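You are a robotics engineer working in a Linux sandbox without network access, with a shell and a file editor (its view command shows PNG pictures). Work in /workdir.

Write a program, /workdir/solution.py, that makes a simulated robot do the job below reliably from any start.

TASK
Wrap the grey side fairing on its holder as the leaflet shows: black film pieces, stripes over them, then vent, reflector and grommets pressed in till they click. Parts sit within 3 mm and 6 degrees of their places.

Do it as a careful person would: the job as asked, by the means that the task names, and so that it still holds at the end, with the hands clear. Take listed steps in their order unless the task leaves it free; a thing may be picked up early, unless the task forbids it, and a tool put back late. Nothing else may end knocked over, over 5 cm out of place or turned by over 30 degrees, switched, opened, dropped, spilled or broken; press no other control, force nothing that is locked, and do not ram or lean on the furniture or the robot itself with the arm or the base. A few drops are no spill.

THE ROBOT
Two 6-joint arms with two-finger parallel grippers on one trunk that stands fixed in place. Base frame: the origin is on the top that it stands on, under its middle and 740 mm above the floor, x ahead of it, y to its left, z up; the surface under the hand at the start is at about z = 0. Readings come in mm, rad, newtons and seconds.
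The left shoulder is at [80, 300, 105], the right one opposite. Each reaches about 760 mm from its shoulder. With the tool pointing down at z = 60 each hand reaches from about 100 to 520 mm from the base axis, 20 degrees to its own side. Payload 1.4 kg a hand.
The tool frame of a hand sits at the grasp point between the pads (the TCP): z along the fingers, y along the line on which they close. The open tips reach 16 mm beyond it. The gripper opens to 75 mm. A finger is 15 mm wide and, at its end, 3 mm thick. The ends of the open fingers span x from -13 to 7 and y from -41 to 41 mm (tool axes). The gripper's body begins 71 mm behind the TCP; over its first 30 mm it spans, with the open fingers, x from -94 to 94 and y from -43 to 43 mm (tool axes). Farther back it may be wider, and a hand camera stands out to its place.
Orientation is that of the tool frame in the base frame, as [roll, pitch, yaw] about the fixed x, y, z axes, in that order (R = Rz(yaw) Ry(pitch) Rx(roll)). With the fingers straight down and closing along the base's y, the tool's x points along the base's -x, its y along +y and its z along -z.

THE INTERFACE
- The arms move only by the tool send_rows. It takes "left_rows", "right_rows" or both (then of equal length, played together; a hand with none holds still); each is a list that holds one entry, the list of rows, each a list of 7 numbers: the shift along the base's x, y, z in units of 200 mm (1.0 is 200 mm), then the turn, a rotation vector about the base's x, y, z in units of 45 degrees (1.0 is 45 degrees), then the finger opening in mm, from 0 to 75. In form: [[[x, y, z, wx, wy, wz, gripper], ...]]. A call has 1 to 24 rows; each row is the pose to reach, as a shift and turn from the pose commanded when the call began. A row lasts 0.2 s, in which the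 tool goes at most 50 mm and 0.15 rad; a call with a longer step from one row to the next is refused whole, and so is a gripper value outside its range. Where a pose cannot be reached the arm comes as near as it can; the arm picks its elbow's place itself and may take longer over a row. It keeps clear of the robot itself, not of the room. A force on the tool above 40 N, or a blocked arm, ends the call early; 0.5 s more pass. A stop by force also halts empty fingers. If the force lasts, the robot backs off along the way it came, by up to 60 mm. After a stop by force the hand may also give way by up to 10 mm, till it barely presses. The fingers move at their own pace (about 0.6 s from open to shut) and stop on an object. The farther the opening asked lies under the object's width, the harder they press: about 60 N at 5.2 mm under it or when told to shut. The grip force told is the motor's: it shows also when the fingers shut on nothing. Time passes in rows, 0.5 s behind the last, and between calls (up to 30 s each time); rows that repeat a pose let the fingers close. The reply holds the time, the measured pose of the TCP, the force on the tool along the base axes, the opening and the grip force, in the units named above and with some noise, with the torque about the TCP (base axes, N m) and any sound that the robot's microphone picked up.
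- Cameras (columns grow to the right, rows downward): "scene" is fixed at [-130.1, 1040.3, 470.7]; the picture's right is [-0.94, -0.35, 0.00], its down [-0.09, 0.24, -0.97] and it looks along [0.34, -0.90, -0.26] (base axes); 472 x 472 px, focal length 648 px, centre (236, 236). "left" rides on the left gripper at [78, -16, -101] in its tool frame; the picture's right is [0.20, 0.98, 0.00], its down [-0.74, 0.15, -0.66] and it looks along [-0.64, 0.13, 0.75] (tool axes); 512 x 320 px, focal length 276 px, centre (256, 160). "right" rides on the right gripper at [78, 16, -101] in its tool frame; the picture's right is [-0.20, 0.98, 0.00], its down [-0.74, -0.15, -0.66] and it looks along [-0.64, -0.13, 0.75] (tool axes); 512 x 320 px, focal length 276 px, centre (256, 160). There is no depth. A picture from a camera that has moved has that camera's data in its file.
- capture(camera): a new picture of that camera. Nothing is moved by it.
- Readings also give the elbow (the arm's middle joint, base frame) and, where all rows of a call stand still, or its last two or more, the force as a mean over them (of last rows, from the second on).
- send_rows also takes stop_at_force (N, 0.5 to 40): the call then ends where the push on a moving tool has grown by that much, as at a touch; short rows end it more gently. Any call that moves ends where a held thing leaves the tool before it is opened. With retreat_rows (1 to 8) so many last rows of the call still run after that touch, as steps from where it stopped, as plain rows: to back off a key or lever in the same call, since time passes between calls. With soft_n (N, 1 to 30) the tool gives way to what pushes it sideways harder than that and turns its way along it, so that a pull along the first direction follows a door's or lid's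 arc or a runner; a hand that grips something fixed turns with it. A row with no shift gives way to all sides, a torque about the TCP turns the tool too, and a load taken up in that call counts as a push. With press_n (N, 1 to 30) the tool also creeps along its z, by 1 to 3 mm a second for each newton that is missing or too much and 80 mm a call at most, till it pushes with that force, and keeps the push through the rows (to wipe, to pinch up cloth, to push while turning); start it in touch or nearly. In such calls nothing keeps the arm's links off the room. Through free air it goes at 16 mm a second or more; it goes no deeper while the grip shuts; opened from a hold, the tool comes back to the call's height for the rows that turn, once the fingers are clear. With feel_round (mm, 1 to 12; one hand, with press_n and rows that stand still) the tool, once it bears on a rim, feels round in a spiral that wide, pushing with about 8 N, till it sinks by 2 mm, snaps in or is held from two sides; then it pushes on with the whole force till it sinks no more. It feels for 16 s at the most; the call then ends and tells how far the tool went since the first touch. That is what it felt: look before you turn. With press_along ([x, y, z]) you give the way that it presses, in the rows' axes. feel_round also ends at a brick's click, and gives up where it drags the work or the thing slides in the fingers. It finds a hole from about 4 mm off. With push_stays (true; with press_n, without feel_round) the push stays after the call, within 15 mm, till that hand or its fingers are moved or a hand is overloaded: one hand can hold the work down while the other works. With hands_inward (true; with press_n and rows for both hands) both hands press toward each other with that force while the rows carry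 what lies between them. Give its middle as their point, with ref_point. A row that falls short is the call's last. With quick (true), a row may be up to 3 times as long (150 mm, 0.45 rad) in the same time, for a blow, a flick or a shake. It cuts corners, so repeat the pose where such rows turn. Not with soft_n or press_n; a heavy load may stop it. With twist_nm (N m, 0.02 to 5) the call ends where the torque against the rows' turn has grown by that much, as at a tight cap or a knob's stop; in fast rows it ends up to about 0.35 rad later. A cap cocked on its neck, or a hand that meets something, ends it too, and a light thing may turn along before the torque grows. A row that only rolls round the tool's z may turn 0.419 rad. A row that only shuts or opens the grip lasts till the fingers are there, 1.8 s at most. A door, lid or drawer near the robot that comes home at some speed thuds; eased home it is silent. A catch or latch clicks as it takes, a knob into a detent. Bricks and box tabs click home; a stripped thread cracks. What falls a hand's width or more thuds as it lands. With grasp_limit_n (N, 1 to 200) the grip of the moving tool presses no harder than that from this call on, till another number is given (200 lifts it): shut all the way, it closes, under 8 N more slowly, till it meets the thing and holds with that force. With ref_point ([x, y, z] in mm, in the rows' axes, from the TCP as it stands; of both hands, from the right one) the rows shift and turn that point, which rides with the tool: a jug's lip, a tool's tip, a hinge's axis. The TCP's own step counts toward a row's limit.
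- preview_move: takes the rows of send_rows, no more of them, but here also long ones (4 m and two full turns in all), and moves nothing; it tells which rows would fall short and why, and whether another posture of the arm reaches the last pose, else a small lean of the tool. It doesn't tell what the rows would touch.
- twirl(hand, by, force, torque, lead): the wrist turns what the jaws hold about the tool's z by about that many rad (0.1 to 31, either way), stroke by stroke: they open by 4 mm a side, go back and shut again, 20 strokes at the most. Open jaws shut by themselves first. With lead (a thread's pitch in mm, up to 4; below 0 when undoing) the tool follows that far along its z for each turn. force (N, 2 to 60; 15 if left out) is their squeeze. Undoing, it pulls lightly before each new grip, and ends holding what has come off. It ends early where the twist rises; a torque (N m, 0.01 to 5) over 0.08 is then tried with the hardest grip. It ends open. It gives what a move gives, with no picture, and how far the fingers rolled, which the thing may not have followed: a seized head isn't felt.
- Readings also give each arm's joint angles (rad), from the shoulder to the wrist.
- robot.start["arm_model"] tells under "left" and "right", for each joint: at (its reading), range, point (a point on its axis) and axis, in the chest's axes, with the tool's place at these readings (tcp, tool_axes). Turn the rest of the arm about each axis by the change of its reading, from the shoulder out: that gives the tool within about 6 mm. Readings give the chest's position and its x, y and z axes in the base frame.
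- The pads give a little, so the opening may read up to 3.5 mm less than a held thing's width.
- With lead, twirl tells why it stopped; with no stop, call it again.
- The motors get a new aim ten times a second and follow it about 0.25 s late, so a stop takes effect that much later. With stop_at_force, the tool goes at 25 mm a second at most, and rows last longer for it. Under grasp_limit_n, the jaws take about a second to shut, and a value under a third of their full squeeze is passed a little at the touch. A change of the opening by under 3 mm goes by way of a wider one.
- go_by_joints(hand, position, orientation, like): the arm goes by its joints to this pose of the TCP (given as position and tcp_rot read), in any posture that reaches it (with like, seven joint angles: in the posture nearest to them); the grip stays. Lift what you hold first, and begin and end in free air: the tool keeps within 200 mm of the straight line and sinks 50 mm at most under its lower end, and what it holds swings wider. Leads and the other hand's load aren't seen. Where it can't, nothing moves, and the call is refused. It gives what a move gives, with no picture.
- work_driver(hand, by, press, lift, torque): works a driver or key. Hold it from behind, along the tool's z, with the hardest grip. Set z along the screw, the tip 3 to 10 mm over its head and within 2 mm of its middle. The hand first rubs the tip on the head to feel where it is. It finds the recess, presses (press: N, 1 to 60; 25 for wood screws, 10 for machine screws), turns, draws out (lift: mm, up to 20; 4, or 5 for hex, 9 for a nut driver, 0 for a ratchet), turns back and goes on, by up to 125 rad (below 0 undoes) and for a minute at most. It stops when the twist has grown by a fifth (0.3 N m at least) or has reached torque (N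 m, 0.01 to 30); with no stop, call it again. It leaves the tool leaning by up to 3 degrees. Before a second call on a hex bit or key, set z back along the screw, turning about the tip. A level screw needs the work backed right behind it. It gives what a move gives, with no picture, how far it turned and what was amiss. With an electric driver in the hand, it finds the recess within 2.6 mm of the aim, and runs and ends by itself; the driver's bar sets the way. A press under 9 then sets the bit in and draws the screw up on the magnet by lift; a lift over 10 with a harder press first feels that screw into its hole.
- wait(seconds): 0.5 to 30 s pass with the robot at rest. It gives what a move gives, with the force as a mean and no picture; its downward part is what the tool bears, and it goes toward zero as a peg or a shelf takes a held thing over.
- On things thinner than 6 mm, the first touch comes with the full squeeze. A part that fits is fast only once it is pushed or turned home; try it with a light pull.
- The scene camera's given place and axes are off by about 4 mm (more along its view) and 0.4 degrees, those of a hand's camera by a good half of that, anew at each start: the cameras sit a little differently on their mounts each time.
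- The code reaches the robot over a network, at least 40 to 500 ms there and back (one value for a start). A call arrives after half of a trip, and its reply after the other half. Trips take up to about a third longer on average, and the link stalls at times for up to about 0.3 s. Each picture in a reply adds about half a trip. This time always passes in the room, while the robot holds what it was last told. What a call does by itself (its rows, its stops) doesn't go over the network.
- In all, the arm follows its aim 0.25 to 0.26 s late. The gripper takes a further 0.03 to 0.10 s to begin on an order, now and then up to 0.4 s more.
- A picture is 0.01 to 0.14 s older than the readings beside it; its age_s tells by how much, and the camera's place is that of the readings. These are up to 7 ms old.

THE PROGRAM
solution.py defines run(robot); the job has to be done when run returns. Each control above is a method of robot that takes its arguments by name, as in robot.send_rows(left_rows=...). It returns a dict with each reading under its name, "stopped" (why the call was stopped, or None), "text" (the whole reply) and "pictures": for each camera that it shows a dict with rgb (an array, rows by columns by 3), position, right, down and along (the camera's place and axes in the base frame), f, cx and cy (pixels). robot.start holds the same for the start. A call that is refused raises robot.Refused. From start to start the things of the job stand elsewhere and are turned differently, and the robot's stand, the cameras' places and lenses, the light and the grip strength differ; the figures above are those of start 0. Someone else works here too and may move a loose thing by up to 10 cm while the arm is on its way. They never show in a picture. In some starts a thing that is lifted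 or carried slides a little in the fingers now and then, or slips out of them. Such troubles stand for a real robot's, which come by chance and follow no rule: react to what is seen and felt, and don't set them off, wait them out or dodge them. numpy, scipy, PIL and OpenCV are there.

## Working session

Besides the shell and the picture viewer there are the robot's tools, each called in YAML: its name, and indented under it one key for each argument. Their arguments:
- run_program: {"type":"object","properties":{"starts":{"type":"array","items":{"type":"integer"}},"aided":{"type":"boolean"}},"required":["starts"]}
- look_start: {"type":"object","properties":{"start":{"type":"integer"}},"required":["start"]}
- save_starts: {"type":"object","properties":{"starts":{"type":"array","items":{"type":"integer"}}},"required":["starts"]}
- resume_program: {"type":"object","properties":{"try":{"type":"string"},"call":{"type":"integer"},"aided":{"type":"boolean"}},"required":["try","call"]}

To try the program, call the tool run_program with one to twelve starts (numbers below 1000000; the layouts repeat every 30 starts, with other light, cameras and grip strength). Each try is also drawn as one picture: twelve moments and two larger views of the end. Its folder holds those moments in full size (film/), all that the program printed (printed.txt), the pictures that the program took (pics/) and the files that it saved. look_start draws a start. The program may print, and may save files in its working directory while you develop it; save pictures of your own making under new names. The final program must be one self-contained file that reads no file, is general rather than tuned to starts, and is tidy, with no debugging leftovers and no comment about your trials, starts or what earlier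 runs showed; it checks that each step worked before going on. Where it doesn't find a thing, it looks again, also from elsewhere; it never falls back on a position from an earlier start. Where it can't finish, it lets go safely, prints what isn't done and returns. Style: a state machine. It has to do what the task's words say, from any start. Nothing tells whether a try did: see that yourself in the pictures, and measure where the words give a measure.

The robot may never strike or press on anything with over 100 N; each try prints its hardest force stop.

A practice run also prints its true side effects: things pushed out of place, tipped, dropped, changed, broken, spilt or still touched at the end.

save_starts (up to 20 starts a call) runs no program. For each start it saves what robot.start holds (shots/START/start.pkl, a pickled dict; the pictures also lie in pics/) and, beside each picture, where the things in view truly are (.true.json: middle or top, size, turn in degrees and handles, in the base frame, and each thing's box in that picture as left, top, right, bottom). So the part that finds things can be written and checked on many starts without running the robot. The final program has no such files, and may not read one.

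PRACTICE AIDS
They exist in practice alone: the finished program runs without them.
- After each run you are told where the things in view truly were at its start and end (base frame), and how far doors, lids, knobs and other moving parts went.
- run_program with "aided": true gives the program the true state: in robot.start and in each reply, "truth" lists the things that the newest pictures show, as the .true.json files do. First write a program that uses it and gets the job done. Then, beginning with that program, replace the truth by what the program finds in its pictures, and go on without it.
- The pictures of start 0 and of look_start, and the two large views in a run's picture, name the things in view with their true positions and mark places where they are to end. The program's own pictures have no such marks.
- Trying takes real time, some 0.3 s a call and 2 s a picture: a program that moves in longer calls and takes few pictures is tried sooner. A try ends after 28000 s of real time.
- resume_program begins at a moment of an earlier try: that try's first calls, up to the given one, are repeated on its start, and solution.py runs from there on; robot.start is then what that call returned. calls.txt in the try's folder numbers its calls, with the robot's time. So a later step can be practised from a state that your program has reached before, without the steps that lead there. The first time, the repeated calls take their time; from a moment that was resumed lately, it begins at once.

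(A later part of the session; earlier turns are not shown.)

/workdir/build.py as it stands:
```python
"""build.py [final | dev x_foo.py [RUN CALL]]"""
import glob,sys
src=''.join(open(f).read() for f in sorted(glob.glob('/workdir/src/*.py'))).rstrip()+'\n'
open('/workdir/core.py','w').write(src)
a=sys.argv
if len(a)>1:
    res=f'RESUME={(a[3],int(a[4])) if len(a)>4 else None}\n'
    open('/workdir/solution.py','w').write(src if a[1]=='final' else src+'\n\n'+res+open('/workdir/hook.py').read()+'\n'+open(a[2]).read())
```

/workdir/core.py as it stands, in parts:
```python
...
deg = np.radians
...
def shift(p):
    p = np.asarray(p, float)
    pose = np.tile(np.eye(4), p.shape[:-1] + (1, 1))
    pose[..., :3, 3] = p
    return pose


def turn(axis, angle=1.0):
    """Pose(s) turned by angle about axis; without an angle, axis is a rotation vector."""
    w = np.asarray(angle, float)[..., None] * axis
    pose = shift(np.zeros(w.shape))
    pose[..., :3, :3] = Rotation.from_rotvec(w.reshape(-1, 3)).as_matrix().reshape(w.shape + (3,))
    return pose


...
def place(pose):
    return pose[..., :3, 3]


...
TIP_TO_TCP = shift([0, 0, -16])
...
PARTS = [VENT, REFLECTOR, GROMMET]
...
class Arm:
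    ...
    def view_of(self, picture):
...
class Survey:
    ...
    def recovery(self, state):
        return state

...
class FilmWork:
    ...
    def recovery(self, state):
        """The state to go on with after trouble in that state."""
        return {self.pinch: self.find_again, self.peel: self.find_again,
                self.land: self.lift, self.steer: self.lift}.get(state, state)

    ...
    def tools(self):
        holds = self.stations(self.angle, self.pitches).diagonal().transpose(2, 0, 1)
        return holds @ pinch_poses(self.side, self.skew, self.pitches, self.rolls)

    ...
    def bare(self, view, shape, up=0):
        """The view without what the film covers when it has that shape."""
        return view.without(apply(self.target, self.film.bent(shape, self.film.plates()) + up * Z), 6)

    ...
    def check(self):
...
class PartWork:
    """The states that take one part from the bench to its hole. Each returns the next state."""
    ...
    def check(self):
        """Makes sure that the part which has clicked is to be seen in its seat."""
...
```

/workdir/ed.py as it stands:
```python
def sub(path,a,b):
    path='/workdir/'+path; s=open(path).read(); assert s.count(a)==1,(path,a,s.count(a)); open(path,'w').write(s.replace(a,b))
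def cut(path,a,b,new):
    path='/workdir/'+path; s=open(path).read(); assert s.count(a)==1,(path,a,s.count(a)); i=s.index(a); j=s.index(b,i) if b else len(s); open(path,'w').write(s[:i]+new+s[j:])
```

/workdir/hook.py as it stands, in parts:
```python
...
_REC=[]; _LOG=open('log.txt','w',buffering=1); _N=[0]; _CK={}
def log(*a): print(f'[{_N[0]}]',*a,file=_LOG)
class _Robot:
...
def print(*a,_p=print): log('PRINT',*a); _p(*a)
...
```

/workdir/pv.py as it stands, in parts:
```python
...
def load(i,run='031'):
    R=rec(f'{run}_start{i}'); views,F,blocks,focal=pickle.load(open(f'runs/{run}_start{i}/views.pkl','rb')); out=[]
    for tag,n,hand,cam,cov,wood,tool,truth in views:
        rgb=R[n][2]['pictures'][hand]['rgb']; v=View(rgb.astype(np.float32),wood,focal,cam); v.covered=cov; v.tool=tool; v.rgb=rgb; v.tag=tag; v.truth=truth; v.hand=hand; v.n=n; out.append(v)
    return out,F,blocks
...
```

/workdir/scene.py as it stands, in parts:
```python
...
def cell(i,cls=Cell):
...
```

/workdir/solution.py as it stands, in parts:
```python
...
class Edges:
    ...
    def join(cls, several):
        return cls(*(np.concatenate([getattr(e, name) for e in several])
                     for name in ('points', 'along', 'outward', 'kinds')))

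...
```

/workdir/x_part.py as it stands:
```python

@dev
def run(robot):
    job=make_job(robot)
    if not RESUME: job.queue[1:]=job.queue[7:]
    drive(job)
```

```bash
cd /workdir && python3 - <<'E'
from ed import *
sub('hook.py',"def log(*a): print(f'[{_N[0]}]',*a,file=_LOG)","def log(*a): _LOG.write(' '.join(map(str,(f'[{_N[0]}]',*a)))+'\\n')")
E
cat > smoke.py <<'E'
"""plays a recorded run's replies to solution.py (open loop) to catch plain errors"""
import os,sys,runpy,pickle,tempfile
R=pickle.load(open('/workdir/runs/%s/rec.pkl'%(sys.argv[1] if len(sys.argv)>1 else '055_start30'),'rb')); N=int(sys.argv[2]) if len(sys.argv)>2 else 12
class Stop(BaseException): pass
class Robot:
    class Refused(Exception): pass
    start=R[0][2]; k=0
    def __getattr__(s,name):
        def call(**kw):
            s.k+=1
            if s.k>N or R[s.k][0]!=name: raise Stop
            return R[s.k][2]
        return call
d=tempfile.mkdtemp(suffix='_start0'); os.chdir(d); r=Robot()
try: runpy.run_path('/workdir/solution.py')['run'](r)
except Stop: print('smoke ok after',r.k,'calls')
E
python3 build.py dev x_part.py && python3 smoke.py
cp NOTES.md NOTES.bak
```

```text
smoke ok after 13 calls
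```

```bash
cd /workdir && cat > t_fakepart.py <<'E'
from scene import *
import core
class Fake:
    class Refused(Exception): pass
    def __init__(s,i):
        s.start=pickle.load(open(f'/workdir/shots/{i}/start.pkl','rb')); s.r=dict(s.start); s.n=0; s.floor=None
    def send_rows(s,**k):
        h='left' if 'left_rows' in k else 'right'; row=np.array(k[h+'_rows'][0][-1]); a=s.cell.arms[h]; s.n+=1
        T=a.aim.copy(); T[:3,3]+=row[:3]*200; T[:3,:3]=Rotation.from_rotvec(row[3:6]*deg(45)).as_matrix()@T[:3,:3]
        r=dict(s.r); r[h+'_position']=T[:3,3]; r[h+'_tcp_rot']=Rotation.from_matrix(T[:3,:3]).as_euler('xyz'); r[h+'_opening']=max(row[6],17); r['stopped']=None; r['text']=''; s.r=r
        if s.floor: r[h+'_position'][2]=max(T[2,3],s.floor); r['heard']='snap' if s.n%50==0 else ''
        return r
    def capture(s,camera): return s.start
for i,k in ((13,0),(8,2)):
    r=Fake(i); c=cell(i); r.cell=c; c.search.bare[:]=True
    for a in c.arms.values(): a.robot=r; a.snap=lambda a=a:(lambda v:(setattr(v,'tool',a.tool),v)[1])(a.view_of(r.start['pictures'][a.hand]))
    part=PARTS[k]; t=[t for t in c.things if part.name in t['name']][-1]; w=PartWork(c,part); w.pose=shift(t['centre'])@turn(Z,deg(t['yaw']))@shift(-part.middle); w.last_seen=place(w.pose)
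    w.hidden=lambda arm,tools,f=w.hidden: f(arm,tools) if tools.ndim>2 else 1
    st=w.approach
    while st and st!=w.begin:
        print(st.__name__,r.n); r.floor=place(w.goal@shift(7*Z)@w.grasp@TIP_TO_TCP)[2] if st==w.insert else 1 if st==w.press else None
        try: st=st()
        except Trouble as e: print(e); st=w.press if st==w.insert else None
    if st is None: w.check(); print(w.recovery(w.press))
E
python3 t_fakepart.py
```

```text
approach 0
take 3
set_down 10
approach 0
take 3
bring 10
insert 11
check 53
<bound method PartWork.take_out of <core.PartWork object at 0x7f25d062f890>>
```

run_program:
  starts: [8,13,23,26,16,24,1,2,7,21,4,29]

```text
start 8: the simulator could not run this start; take another

start 13: the program ran to its end; ended at 781 s after 351 calls; force stops 0; side effects: none; picture: runs/061_start13/film.png
truly, at the start (base frame, mm): long black film piece middle [407.0, -217.0, 70.0], turned 177.0 degrees; teal vinyl stripe middle [366.0, -372.0, 70.0], turned 177.0 degrees; tapered black film piece middle [400.0, 248.0, 70.0], turned 4.0 degrees; red vinyl stripe middle [352.0, 406.0, 70.0], turned 4.0 degrees; pointed black film piece middle [356.0, 330.0, 70.0], turned 4.0 degrees; short black film piece middle [350.0, -295.0, 70.0], turned 177.0 degrees; black vent grille middle [149.0, 255.0, 10.0], turned 45.0 degrees; orange reflector middle [535.0, 70.0, 10.0], turned -136.0 degrees; rubber grommet middle [248.0, 195.0, 9.0], turned 51.0 degrees; rubber grommet middle [430.0, 86.0, 9.0], turned 29.0 degrees; rubber grommet middle [522.0, -113.0, 9.0], turned 31.0 degrees; liner block middle [426.0, 327.0, 35.0], turned -86.0 degrees; liner block middle [427.0, -291.0, 35.0], turned -93.0 degrees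; orange felt squeegee middle [262.0, -289.0, 5.0], turned -61.0 degrees; stepped side panel middle [394.0, -470.0, 64.0], turned -90.0 degrees; stepped side panel middle [394.0, -515.0, 64.0], turned -90.0 degrees
truly, at the end (base frame, mm): long black film piece middle [407.0, -217.0, 70.0], turned 177.0 degrees; teal vinyl stripe middle [366.0, -372.0, 70.0], turned 177.0 degrees; tapered black film piece middle [400.0, 248.0, 70.0], turned 4.0 degrees; red vinyl stripe middle [352.0, 406.0, 70.0], turned 4.0 degrees; pointed black film piece middle [356.0, 330.0, 70.0], turned 4.0 degrees; short black film piece middle [350.0, -295.0, 70.0], turned 177.0 degrees; black vent grille middle [320.0, 32.0, 45.0], turned -90.0 degrees; orange reflector middle [320.0, -17.0, 43.0], turned 102.0 degrees; rubber grommet middle [249.0, 63.0, 25.0], turned -41.0 degrees; rubber grommet middle [386.0, -19.0, 25.0], turned 23.0 degrees; rubber grommet middle [328.0, -112.0, 25.0], turned 115.0 degrees; stepped side panel middle [394.0, -470.0, 64.0], turned -90.0 degrees; liner block middle [427.0, -291.0, 35.0], turned -93.0 degrees; liner block middle [426.0, 327.0, 35.0], turned -86.0 degrees; stepped side panel middle [394.0, -515.0, 64.0], turned -90.0 degrees; orange felt squeegee middle [262.0, -289.0, 5.0], turned -61.0 degrees
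The fairing is wrapped and fitted.

start 23: the simulator could not run this start; take another

start 26: the simulator could not run this start; take another

start 16: the simulator could not run this start; take another

start 24: the program ran to its end; ended at 350 s after 168 calls; force stops 0; side effects: none; picture: runs/061_start24/film.png
truly, at the start (base frame, mm): long black film piece middle [414.0, -374.0, 70.0], turned -177.0 degrees; teal vinyl stripe middle [390.0, -533.0, 70.0], turned -177.0 degrees; tapered black film piece middle [427.0, 114.0, 70.0], turned -5.0 degrees; red vinyl stripe middle [403.0, 274.0, 70.0], turned -5.0 degrees; pointed black film piece middle [397.0, 197.0, 70.0], turned -5.0 degrees; short black film piece middle [365.0, -458.0, 70.0], turned -177.0 degrees; black vent grille middle [284.0, 83.0, 10.0], turned -147.0 degrees; orange reflector middle [438.0, -51.0, 9.0], turned 132.0 degrees; rubber grommet middle [427.0, -126.0, 9.0], turned 167.0 degrees; rubber grommet middle [536.0, -186.0, 9.0], turned 43.0 degrees; liner block middle [464.0, 185.0, 35.0], turned -95.0 degrees; liner block middle [443.0, -447.0, 35.0], turned -87.0 degrees; grey side fairing middle [318.0, -141.0, 27.0], turned -90.0 degrees; fittings board middle [475.0, -130.0, 8.0], turned -90.0 degrees; orange felt squeegee middle [166.0, -418.0, 5.0], turned -108.0 degrees; side fairing leaflet middle [669.0, -130.0, 133.0], turned -90.0 degrees
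truly, at the end (base frame, mm): long black film piece middle [414.0, -374.0, 70.0], turned -177.0 degrees; teal vinyl stripe middle [390.0, -533.0, 70.0], turned -177.0 degrees; tapered black film piece middle [427.0, 114.0, 70.0], turned -5.0 degrees; pointed black film piece middle [397.0, 197.0, 70.0], turned -5.0 degrees; short black film piece middle [365.0, -458.0, 70.0], turned -177.0 degrees; black vent grille middle [320.0, -120.0, 45.0], turned -91.0 degrees; orange reflector middle [438.0, -51.0, 9.0], turned 132.0 degrees; rubber grommet middle [427.0, -126.0, 9.0], turned 167.0 degrees; rubber grommet middle [536.0, -186.0, 9.0], turned 43.0 degrees; rubber grommet middle [419.0, 42.0, 9.0], turned -46.0 degrees; liner block middle [443.0, -447.0, 35.0], turned -87.0 degrees; orange felt squeegee middle [166.0, -418.0, 5.0], turned -108.0 degrees; cross screwdriver middle [300.0, 578.0, 15.0], turned 0.0 degrees; liner block middle [464.0, 185.0, 35.0], turned -95.0 degrees; grey side fairing middle [317.0, -141.0, 27.0], turned -90.0 degrees; stepped side panel middle [394.0, -620.0, 64.0], turned -90.0 degrees
Trouble: the reflector is no longer where it was
Trouble: the reflector is no longer where it was
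Trouble: the reflector is no longer where it was
Trouble: the reflector is no longer where it was
Trouble: the reflector is no longer where it was
Amiss: the reflector is not done; the grommet is not done; the grommet is not done; the grommet is not done

start 1: the program ran to its end; ended at 1268 s after 608 calls; force stops 0; side effects: none; picture: runs/061_start1/film.png
truly, at the start (base frame, mm): long black film piece middle [424.0, -187.0, 70.0], turned -177.0 degrees; teal vinyl stripe middle [401.0, -346.0, 70.0], turned -177.0 degrees; tapered black film piece middle [387.0, 330.0, 70.0], turned -18.0 degrees; red vinyl stripe middle [400.0, 491.0, 70.0], turned -18.0 degrees; pointed black film piece middle [380.0, 416.0, 70.0], turned -18.0 degrees; short black film piece middle [375.0, -270.0, 70.0], turned -177.0 degrees; black vent grille middle [536.0, 139.0, 10.0], turned 104.0 degrees; rubber grommet middle [329.0, -137.0, 9.0], turned -169.0 degrees; rubber grommet middle [237.0, -228.0, 13.0], turned 106.0 degrees; rubber grommet middle [536.0, -78.0, 9.0], turned -60.0 degrees; liner block middle [453.0, -259.0, 35.0], turned -87.0 degrees; liner block middle [439.0, 390.0, 35.0], turned -108.0 degrees; stepped side panel middle [394.0, -420.0, 64.0], turned -90.0 degrees; stepped side panel middle [394.0, -465.0, 64.0], turned -90.0 degrees; orange felt squeegee middle [244.0, -243.0, 5.0], turned -82.0 degrees; slotted rack middle [385.0, -465.0, 9.0], turned -90.0 degrees
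truly, at the end (base frame, mm): long black film piece middle [424.0, -187.0, 70.0], turned -177.0 degrees; teal vinyl stripe middle [401.0, -346.0, 70.0], turned -177.0 degrees; tapered black film piece middle [387.0, 330.0, 70.0], turned -18.0 degrees; red vinyl stripe middle [400.0, 491.0, 70.0], turned -18.0 degrees; pointed black film piece middle [380.0, 416.0, 70.0], turned -18.0 degrees; short black film piece middle [375.0, -270.0, 70.0], turned -177.0 degrees; rubber grommet middle [327.0, -63.0, 25.0], turned 147.0 degrees; rubber grommet middle [385.0, 29.0, 25.0], turned 59.0 degrees; rubber grommet middle [249.0, 112.0, 25.0], turned -128.0 degrees; stepped side panel middle [394.0, -420.0, 64.0], turned -90.0 degrees; stepped side panel middle [394.0, -465.0, 64.0], turned -90.0 degrees; liner block middle [439.0, 390.0, 35.0], turned -108.0 degrees; teal header sign middle [385.0, -510.0, 40.0], turned 0.0 degrees; slotted rack middle [385.0, -465.0, 9.0], turned -90.0 degrees; liner block middle [453.0, -259.0, 35.0], turned -87.0 degrees; orange felt squeegee middle [244.0, -244.0, 5.0], turned -82.0 degrees
Trouble: the grommet is no longer where it was
Trouble: the grommet is no longer where it was
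Trouble: the grommet does not find its hole
Trouble: the grommet does not find its hole
The fairing is wrapped and fitted.

start 2: the program ran to its end; ended at 936 s after 341 calls; force stops 0; side effects: none; picture: runs/061_start2/film.png
truly, at the start (base frame, mm): long black film piece middle [422.0, -303.0, 70.0], turned -175.0 degrees; teal vinyl stripe middle [404.0, -462.0, 70.0], turned -175.0 degrees; tapered black film piece middle [398.0, 190.0, 70.0], turned -6.0 degrees; red vinyl stripe middle [376.0, 351.0, 70.0], turned -6.0 degrees; pointed black film piece middle [369.0, 273.0, 70.0], turned -6.0 degrees; short black film piece middle [375.0, -387.0, 70.0], turned -175.0 degrees; black vent grille middle [538.0, 74.0, 10.0], turned -102.0 degrees; orange reflector middle [259.0, 201.0, 10.0], turned 34.0 degrees; rubber grommet middle [526.0, -210.0, 9.0], turned -131.0 degrees; rubber grommet middle [391.0, -213.0, 9.0], turned 34.0 degrees; rubber grommet middle [300.0, -295.0, 9.0], turned -106.0 degrees; liner block middle [435.0, 260.0, 35.0], turned -96.0 degrees; liner block middle [454.0, -374.0, 35.0], turned -85.0 degrees; orange felt squeegee middle [253.0, -298.0, 5.0], turned -106.0 degrees; stepped side panel middle [394.0, -520.0, 64.0], turned -90.0 degrees; grey side fairing middle [318.0, -41.0, 27.0], turned -90.0 degrees
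truly, at the end (base frame, mm): long black film piece middle [422.0, -303.0, 70.0], turned -175.0 degrees; teal vinyl stripe middle [404.0, -462.0, 70.0], turned -175.0 degrees; tapered black film piece middle [398.0, 190.0, 70.0], turned -6.0 degrees; red vinyl stripe middle [376.0, 351.0, 70.0], turned -6.0 degrees; pointed black film piece middle [369.0, 273.0, 70.0], turned -6.0 degrees; short black film piece middle [375.0, -387.0, 70.0], turned -175.0 degrees; black vent grille middle [320.0, -27.0, 49.0], turned -90.0 degrees; orange reflector middle [259.0, 201.0, 10.0], turned 34.0 degrees; rubber grommet middle [526.0, -210.0, 9.0], turned -131.0 degrees; rubber grommet middle [391.0, -213.0, 9.0], turned 34.0 degrees; rubber grommet middle [300.0, -295.0, 9.0], turned -106.0 degrees; liner block middle [454.0, -374.0, 35.0], turned -85.0 degrees; stepped side panel middle [394.0, -520.0, 64.0], turned -90.0 degrees; orange felt squeegee middle [253.0, -298.0, 5.0], turned -106.0 degrees; liner block middle [435.0, 260.0, 35.0], turned -96.0 degrees; stepped side panel middle [394.0, -565.0, 64.0], turned -90.0 degrees
Trouble: a pose is out of reach of the left arm
Trouble: the vent does not find its hole
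Trouble: the vent does not find its hole
Trouble: the vent does not find its hole
Trouble: the vent does not click
Amiss: the vent is not done; the reflector is not done; the grommet is not done; the grommet is not done; the grommet is not done

start 7: the program ran to its end; ended at 499 s after 262 calls; force stops 0; side effects: none; picture: runs/061_start7/film.png
truly, at the start (base frame, mm): long black film piece middle [424.0, -469.0, 70.0], turned -178.0 degrees; teal vinyl stripe middle [399.0, -628.0, 70.0], turned -178.0 degrees; tapered black film piece middle [409.0, 34.0, 70.0], turned -8.0 degrees; red vinyl stripe middle [395.0, 196.0, 70.0], turned -8.0 degrees; pointed black film piece middle [385.0, 118.0, 70.0], turned -8.0 degrees; short black film piece middle [374.0, -552.0, 70.0], turned -178.0 degrees; black vent grille middle [204.0, -28.0, 10.0], turned -113.0 degrees; orange reflector middle [541.0, -348.0, 10.0], turned 128.0 degrees; rubber grommet middle [324.0, -55.0, 9.0], turned -87.0 degrees; rubber grommet middle [236.0, -619.0, 9.0], turned -32.0 degrees; rubber grommet middle [535.0, -220.0, 9.0], turned 40.0 degrees; orange felt squeegee middle [146.0, -462.0, 5.0], turned -124.0 degrees; liner block middle [450.0, 102.0, 35.0], turned -98.0 degrees; cross screwdriver middle [300.0, 478.0, 15.0], turned 0.0 degrees; liner block middle [452.0, -542.0, 35.0], turned -88.0 degrees; stepped side panel middle [394.0, -720.0, 64.0], turned -90.0 degrees
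truly, at the end (base frame, mm): long black film piece middle [424.0, -469.0, 70.0], turned -178.0 degrees; teal vinyl stripe middle [399.0, -628.0, 70.0], turned -178.0 degrees; tapered black film piece middle [409.0, 34.0, 70.0], turned -8.0 degrees; red vinyl stripe middle [395.0, 196.0, 70.0], turned -8.0 degrees; pointed black film piece middle [385.0, 118.0, 70.0], turned -8.0 degrees; short black film piece middle [374.0, -552.0, 70.0], turned -178.0 degrees; black vent grille middle [319.0, -219.0, 45.0], turned -90.0 degrees; orange reflector middle [319.0, -268.0, 43.0], turned -22.0 degrees; rubber grommet middle [248.0, -188.0, 25.0], turned 118.0 degrees; rubber grommet middle [385.0, -270.0, 25.0], turned 154.0 degrees; rubber grommet middle [327.0, -363.0, 25.0], turned -123.0 degrees; grey side fairing middle [317.0, -241.0, 27.0], turned -90.0 degrees; liner block middle [452.0, -542.0, 35.0], turned -88.0 degrees; orange felt squeegee middle [146.0, -462.0, 5.0], turned -124.0 degrees; fittings board middle [475.0, -230.0, 8.0], turned -90.0 degrees; liner block middle [450.0, 102.0, 35.0], turned -98.0 degrees
The fairing is wrapped and fitted.

start 21: the program ran to its end; ended at 2031 s after 744 calls; force stops 0; side effects: none; picture: runs/061_start21/film.png
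truly, at the start (base frame, mm): long black film piece middle [426.0, -327.0, 70.0], turned -177.0 degrees; teal vinyl stripe middle [401.0, -485.0, 70.0], turned -177.0 degrees; tapered black film piece middle [406.0, 197.0, 70.0], turned 32.0 degrees; red vinyl stripe middle [292.0, 314.0, 70.0], turned 32.0 degrees; pointed black film piece middle [333.0, 252.0, 70.0], turned 32.0 degrees; short black film piece middle [376.0, -410.0, 70.0], turned -177.0 degrees; black vent grille middle [475.0, 15.0, 19.0], turned -90.0 degrees; orange reflector middle [435.0, -135.0, 10.0], turned 35.0 degrees; rubber grommet middle [540.0, -255.0, 9.0], turned 16.0 degrees; rubber grommet middle [218.0, -362.0, 18.0], turned -104.0 degrees; rubber grommet middle [536.0, -126.0, 9.0], turned -61.0 degrees; liner block middle [394.0, 279.0, 35.0], turned -58.0 degrees; orange felt squeegee middle [183.0, -357.0, 5.0], turned -52.0 degrees; stepped side panel middle [394.0, -570.0, 64.0], turned -90.0 degrees; slotted rack middle [385.0, -615.0, 9.0], turned -90.0 degrees; stepped side panel middle [394.0, -615.0, 64.0], turned -90.0 degrees
truly, at the end (base frame, mm): long black film piece middle [426.0, -327.0, 70.0], turned -177.0 degrees; teal vinyl stripe middle [401.0, -485.0, 70.0], turned -177.0 degrees; tapered black film piece middle [406.0, 197.0, 70.0], turned 32.0 degrees; red vinyl stripe middle [292.0, 314.0, 70.0], turned 32.0 degrees; pointed black film piece middle [333.0, 252.0, 70.0], turned 32.0 degrees; short black film piece middle [376.0, -410.0, 70.0], turned -177.0 degrees; black vent grille middle [320.0, -69.0, 45.0], turned -90.0 degrees; orange reflector middle [137.0, -246.0, 9.0], turned 144.0 degrees; rubber grommet middle [540.0, -255.0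, 9.0], turned 16.0 degrees; rubber grommet middle [218.0, -362.0, 18.0], turned -104.0 degrees; rubber grommet middle [536.0, -126.0, 9.0], turned -61.0 degrees; liner block middle [394.0, 279.0, 35.0], turned -58.0 degrees; liner block middle [454.0, -399.0, 35.0], turned -87.0 degrees; stepped side panel middle [394.0, -570.0, 64.0], turned -90.0 degrees; orange felt squeegee middle [183.0, -357.0, 5.0], turned -52.0 degrees; stepped side panel middle [394.0, -615.0, 64.0], turned -90.0 degrees
Trouble: the vent was not taken
Trouble: the vent does not find its hole
Trouble: the reflector is no longer where it was
Trouble: the reflector is no longer where it was
Trouble: the reflector is no longer where it was
Trouble: the reflector is no longer where it was
Trouble: the reflector is no longer where it was
Amiss: the reflector is not done; the grommet is not done; the grommet is not done; the grommet is not done

start 4: the program ran to its end; ended at 1192 s after 438 calls; force stops 0; side effects: none; picture: runs/061_start4/film.png
truly, at the start (base frame, mm): long black film piece middle [419.0, -259.0, 70.0], turned 179.0 degrees; teal vinyl stripe middle [383.0, -415.0, 70.0], turned 179.0 degrees; tapered black film piece middle [434.0, 168.0, 70.0], turned 4.0 degrees; red vinyl stripe middle [386.0, 326.0, 70.0], turned 4.0 degrees; pointed black film piece middle [390.0, 249.0, 70.0], turned 4.0 degrees; short black film piece middle [364.0, -339.0, 70.0], turned 179.0 degrees; black vent grille middle [468.0, 62.0, 19.0], turned -89.0 degrees; rubber grommet middle [543.0, -60.0, 9.0], turned 51.0 degrees; rubber grommet middle [537.0, -147.0, 9.0], turned 32.0 degrees; rubber grommet middle [276.0, -319.0, 18.0], turned 100.0 degrees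; liner block middle [442.0, -333.0, 35.0], turned -91.0 degrees; liner block middle [460.0, 247.0, 35.0], turned -86.0 degrees; orange felt squeegee middle [261.0, -295.0, 5.0], turned -92.0 degrees; stepped side panel middle [394.0, -520.0, 64.0], turned -90.0 degrees; stepped side panel middle [394.0, -565.0, 64.0], turned -90.0 degrees; grey side fairing middle [318.0, -41.0, 27.0], turned -90.0 degrees
truly, at the end (base frame, mm): long black film piece middle [419.0, -259.0, 70.0], turned 179.0 degrees; teal vinyl stripe middle [383.0, -415.0, 70.0], turned 179.0 degrees; tapered black film piece middle [434.0, 168.0, 70.0], turned 4.0 degrees; red vinyl stripe middle [386.0, 326.0, 70.0], turned 4.0 degrees; pointed black film piece middle [390.0, 249.0, 70.0], turned 4.0 degrees; short black film piece middle [364.0, -339.0, 70.0], turned 179.0 degrees; black vent grille middle [320.0, -18.0, 45.0], turned -90.0 degrees; orange reflector middle [269.0, 162.0, 9.0], turned -83.0 degrees; rubber grommet middle [543.0, -60.0, 9.0], turned 51.0 degrees; rubber grommet middle [537.0, -147.0, 9.0], turned 32.0 degrees; rubber grommet middle [276.0, -319.0, 18.0], turned 100.0 degrees; liner block middle [442.0, -333.0, 35.0], turned -91.0 degrees; orange felt squeegee middle [261.0, -295.0, 5.0], turned -92.0 degrees; stepped side panel middle [394.0, -520.0, 64.0], turned -90.0 degrees; stepped side panel middle [394.0, -565.0, 64.0], turned -90.0 degrees; liner block middle [460.0, 247.0, 35.0], turned -86.0 degrees
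Trouble: the vent does not find its hole
Trouble: the reflector does not find its hole
Trouble: the reflector does not find its hole
Trouble: the reflector does not find its hole
Trouble: the reflector does not find its hole
Trouble: the reflector does not find its hole
Amiss: the reflector is not done; the grommet is not done; the grommet is not done; the grommet is not done

start 29: the program ran to its end; ended at 2781 s after 1211 calls; force stops 0; side effects: none; picture: runs/061_start29/film.png
truly, at the start (base frame, mm): long black film piece middle [411.0, -358.0, 70.0], turned -169.0 degrees; teal vinyl stripe middle [410.0, -518.0, 70.0], turned -169.0 degrees; tapered black film piece middle [438.0, 98.0, 70.0], turned 6.0 degrees; red vinyl stripe middle [384.0, 255.0, 70.0], turned 6.0 degrees; pointed black film piece middle [391.0, 179.0, 70.0], turned 6.0 degrees; short black film piece middle [374.0, -446.0, 70.0], turned -169.0 degrees; black vent grille middle [212.0, 135.0, 10.0], turned 22.0 degrees; orange reflector middle [315.0, -386.0, 10.0], turned 59.0 degrees; rubber grommet middle [536.0, -190.0, 9.0], turned 109.0 degrees; rubber grommet middle [200.0, -385.0, 9.0], turned 105.0 degrees; rubber grommet middle [531.0, -86.0, 9.0], turned 64.0 degrees; liner block middle [461.0, 178.0, 35.0], turned -84.0 degrees; orange felt squeegee middle [156.0, -390.0, 5.0], turned -82.0 degrees; stepped side panel middle [394.0, -620.0, 64.0], turned -90.0 degrees; liner block middle [450.0, -425.0, 35.0], turned -79.0 degrees; slotted rack middle [385.0, -665.0, 9.0], turned -90.0 degrees
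truly, at the end (base frame, mm): long black film piece middle [411.0, -358.0, 70.0], turned -169.0 degrees; teal vinyl stripe middle [410.0, -518.0, 70.0], turned -169.0 degrees; tapered black film piece middle [438.0, 98.0, 70.0], turned 6.0 degrees; red vinyl stripe middle [384.0, 255.0, 70.0], turned 6.0 degrees; pointed black film piece middle [391.0, 179.0, 70.0], turned 6.0 degrees; short black film piece middle [374.0, -446.0, 70.0], turned -169.0 degrees; black vent grille middle [318.0, -166.0, 54.0], turned -50.0 degrees; orange reflector middle [315.0, -386.0, 10.0], turned 59.0 degrees; rubber grommet middle [536.0, -190.0, 9.0], turned 109.0 degrees; rubber grommet middle [200.0, -385.0, 9.0], turned 105.0 degrees; rubber grommet middle [531.0, -86.0, 9.0], turned 64.0 degrees; liner block middle [450.0, -425.0, 35.0], turned -79.0 degrees; orange felt squeegee middle [156.0, -390.0, 5.0], turned -82.0 degrees; cross screwdriver middle [300.0, 578.0, 15.0], turned 0.0 degrees; liner block middle [461.0, 178.0, 35.0], turned -84.0 degrees; stepped side panel middle [394.0, -620.0, 64.0], turned -90.0 degrees
Trouble: the vent does not click
Trouble: the vent does not click
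Trouble: the vent is no longer where it was
Trouble: no loose vent is to be seen
Trouble: no loose vent is to be seen
Amiss: the vent is not done; the reflector is not done; the grommet is not done; the grommet is not done; the grommet is not done
```

```bash
cd /workdir; for r in runs/061_*; do echo $r $(stat -c %y $r/solution.py | cut -c12-19) $(stat -c %y $r/log.txt | cut -c12-19) $(grep -c . $r/log.txt) $(grep STATE $r/log.txt | tail -1) '|' $(tail -1 $r/log.txt | cut -c1-100); done; ps aux | grep -c robot_link
```

```text
runs/061_start1 04:12:24 04:39:37 748 [607] STATE finish t 1262.9 | [608] cpu 63.016710272000005
runs/061_start13 04:13:14 04:28:36 402 [350] STATE finish t 777.0 | [351] cpu 39.320594467
runs/061_start16 04:12:48 08:36:04 5048 [1270] STATE begin grommet t 2728.3 | [6047] examine grommet [ 297. -541. 11.] None
runs/061_start2 04:12:49 04:32:36 364 [340] STATE finish t 930.8 | [341] cpu 24.000130513
runs/061_start21 04:12:24 04:49:59 731 [743] STATE finish t 2027.8 | [744] cpu 112.84924833000001
runs/061_start23 04:12:23 09:13:47 4034 [252] STATE begin grommet t 556.6 | [5877] examine grommet [ 430. -561. 11.] None
runs/061_start24 04:12:50 04:19:39 337 [167] STATE finish t 346.3 | [168] cpu 36.361386096
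runs/061_start26 04:12:25 08:36:06 3415 [48] STATE begin vent t 112.7 | [5128] examine vent [433. -16. 11.] None
runs/061_start29 04:13:11 05:04:44 541 [1210] STATE finish t 2776.8 | [1211] cpu 138.582564141
runs/061_start4 04:13:15 04:38:35 476 [437] STATE finish t 1187.8 | [438] cpu 26.135471626
runs/061_start7 04:12:48 04:22:22 332 [261] STATE finish t 494.3 | [262] cpu 33.132511588
runs/061_start8 04:13:15 08:36:00 4428 [813] STATE begin grommet t 1654.9 | [4967] examine grommet [ 557. -519. 11.] None
1
```

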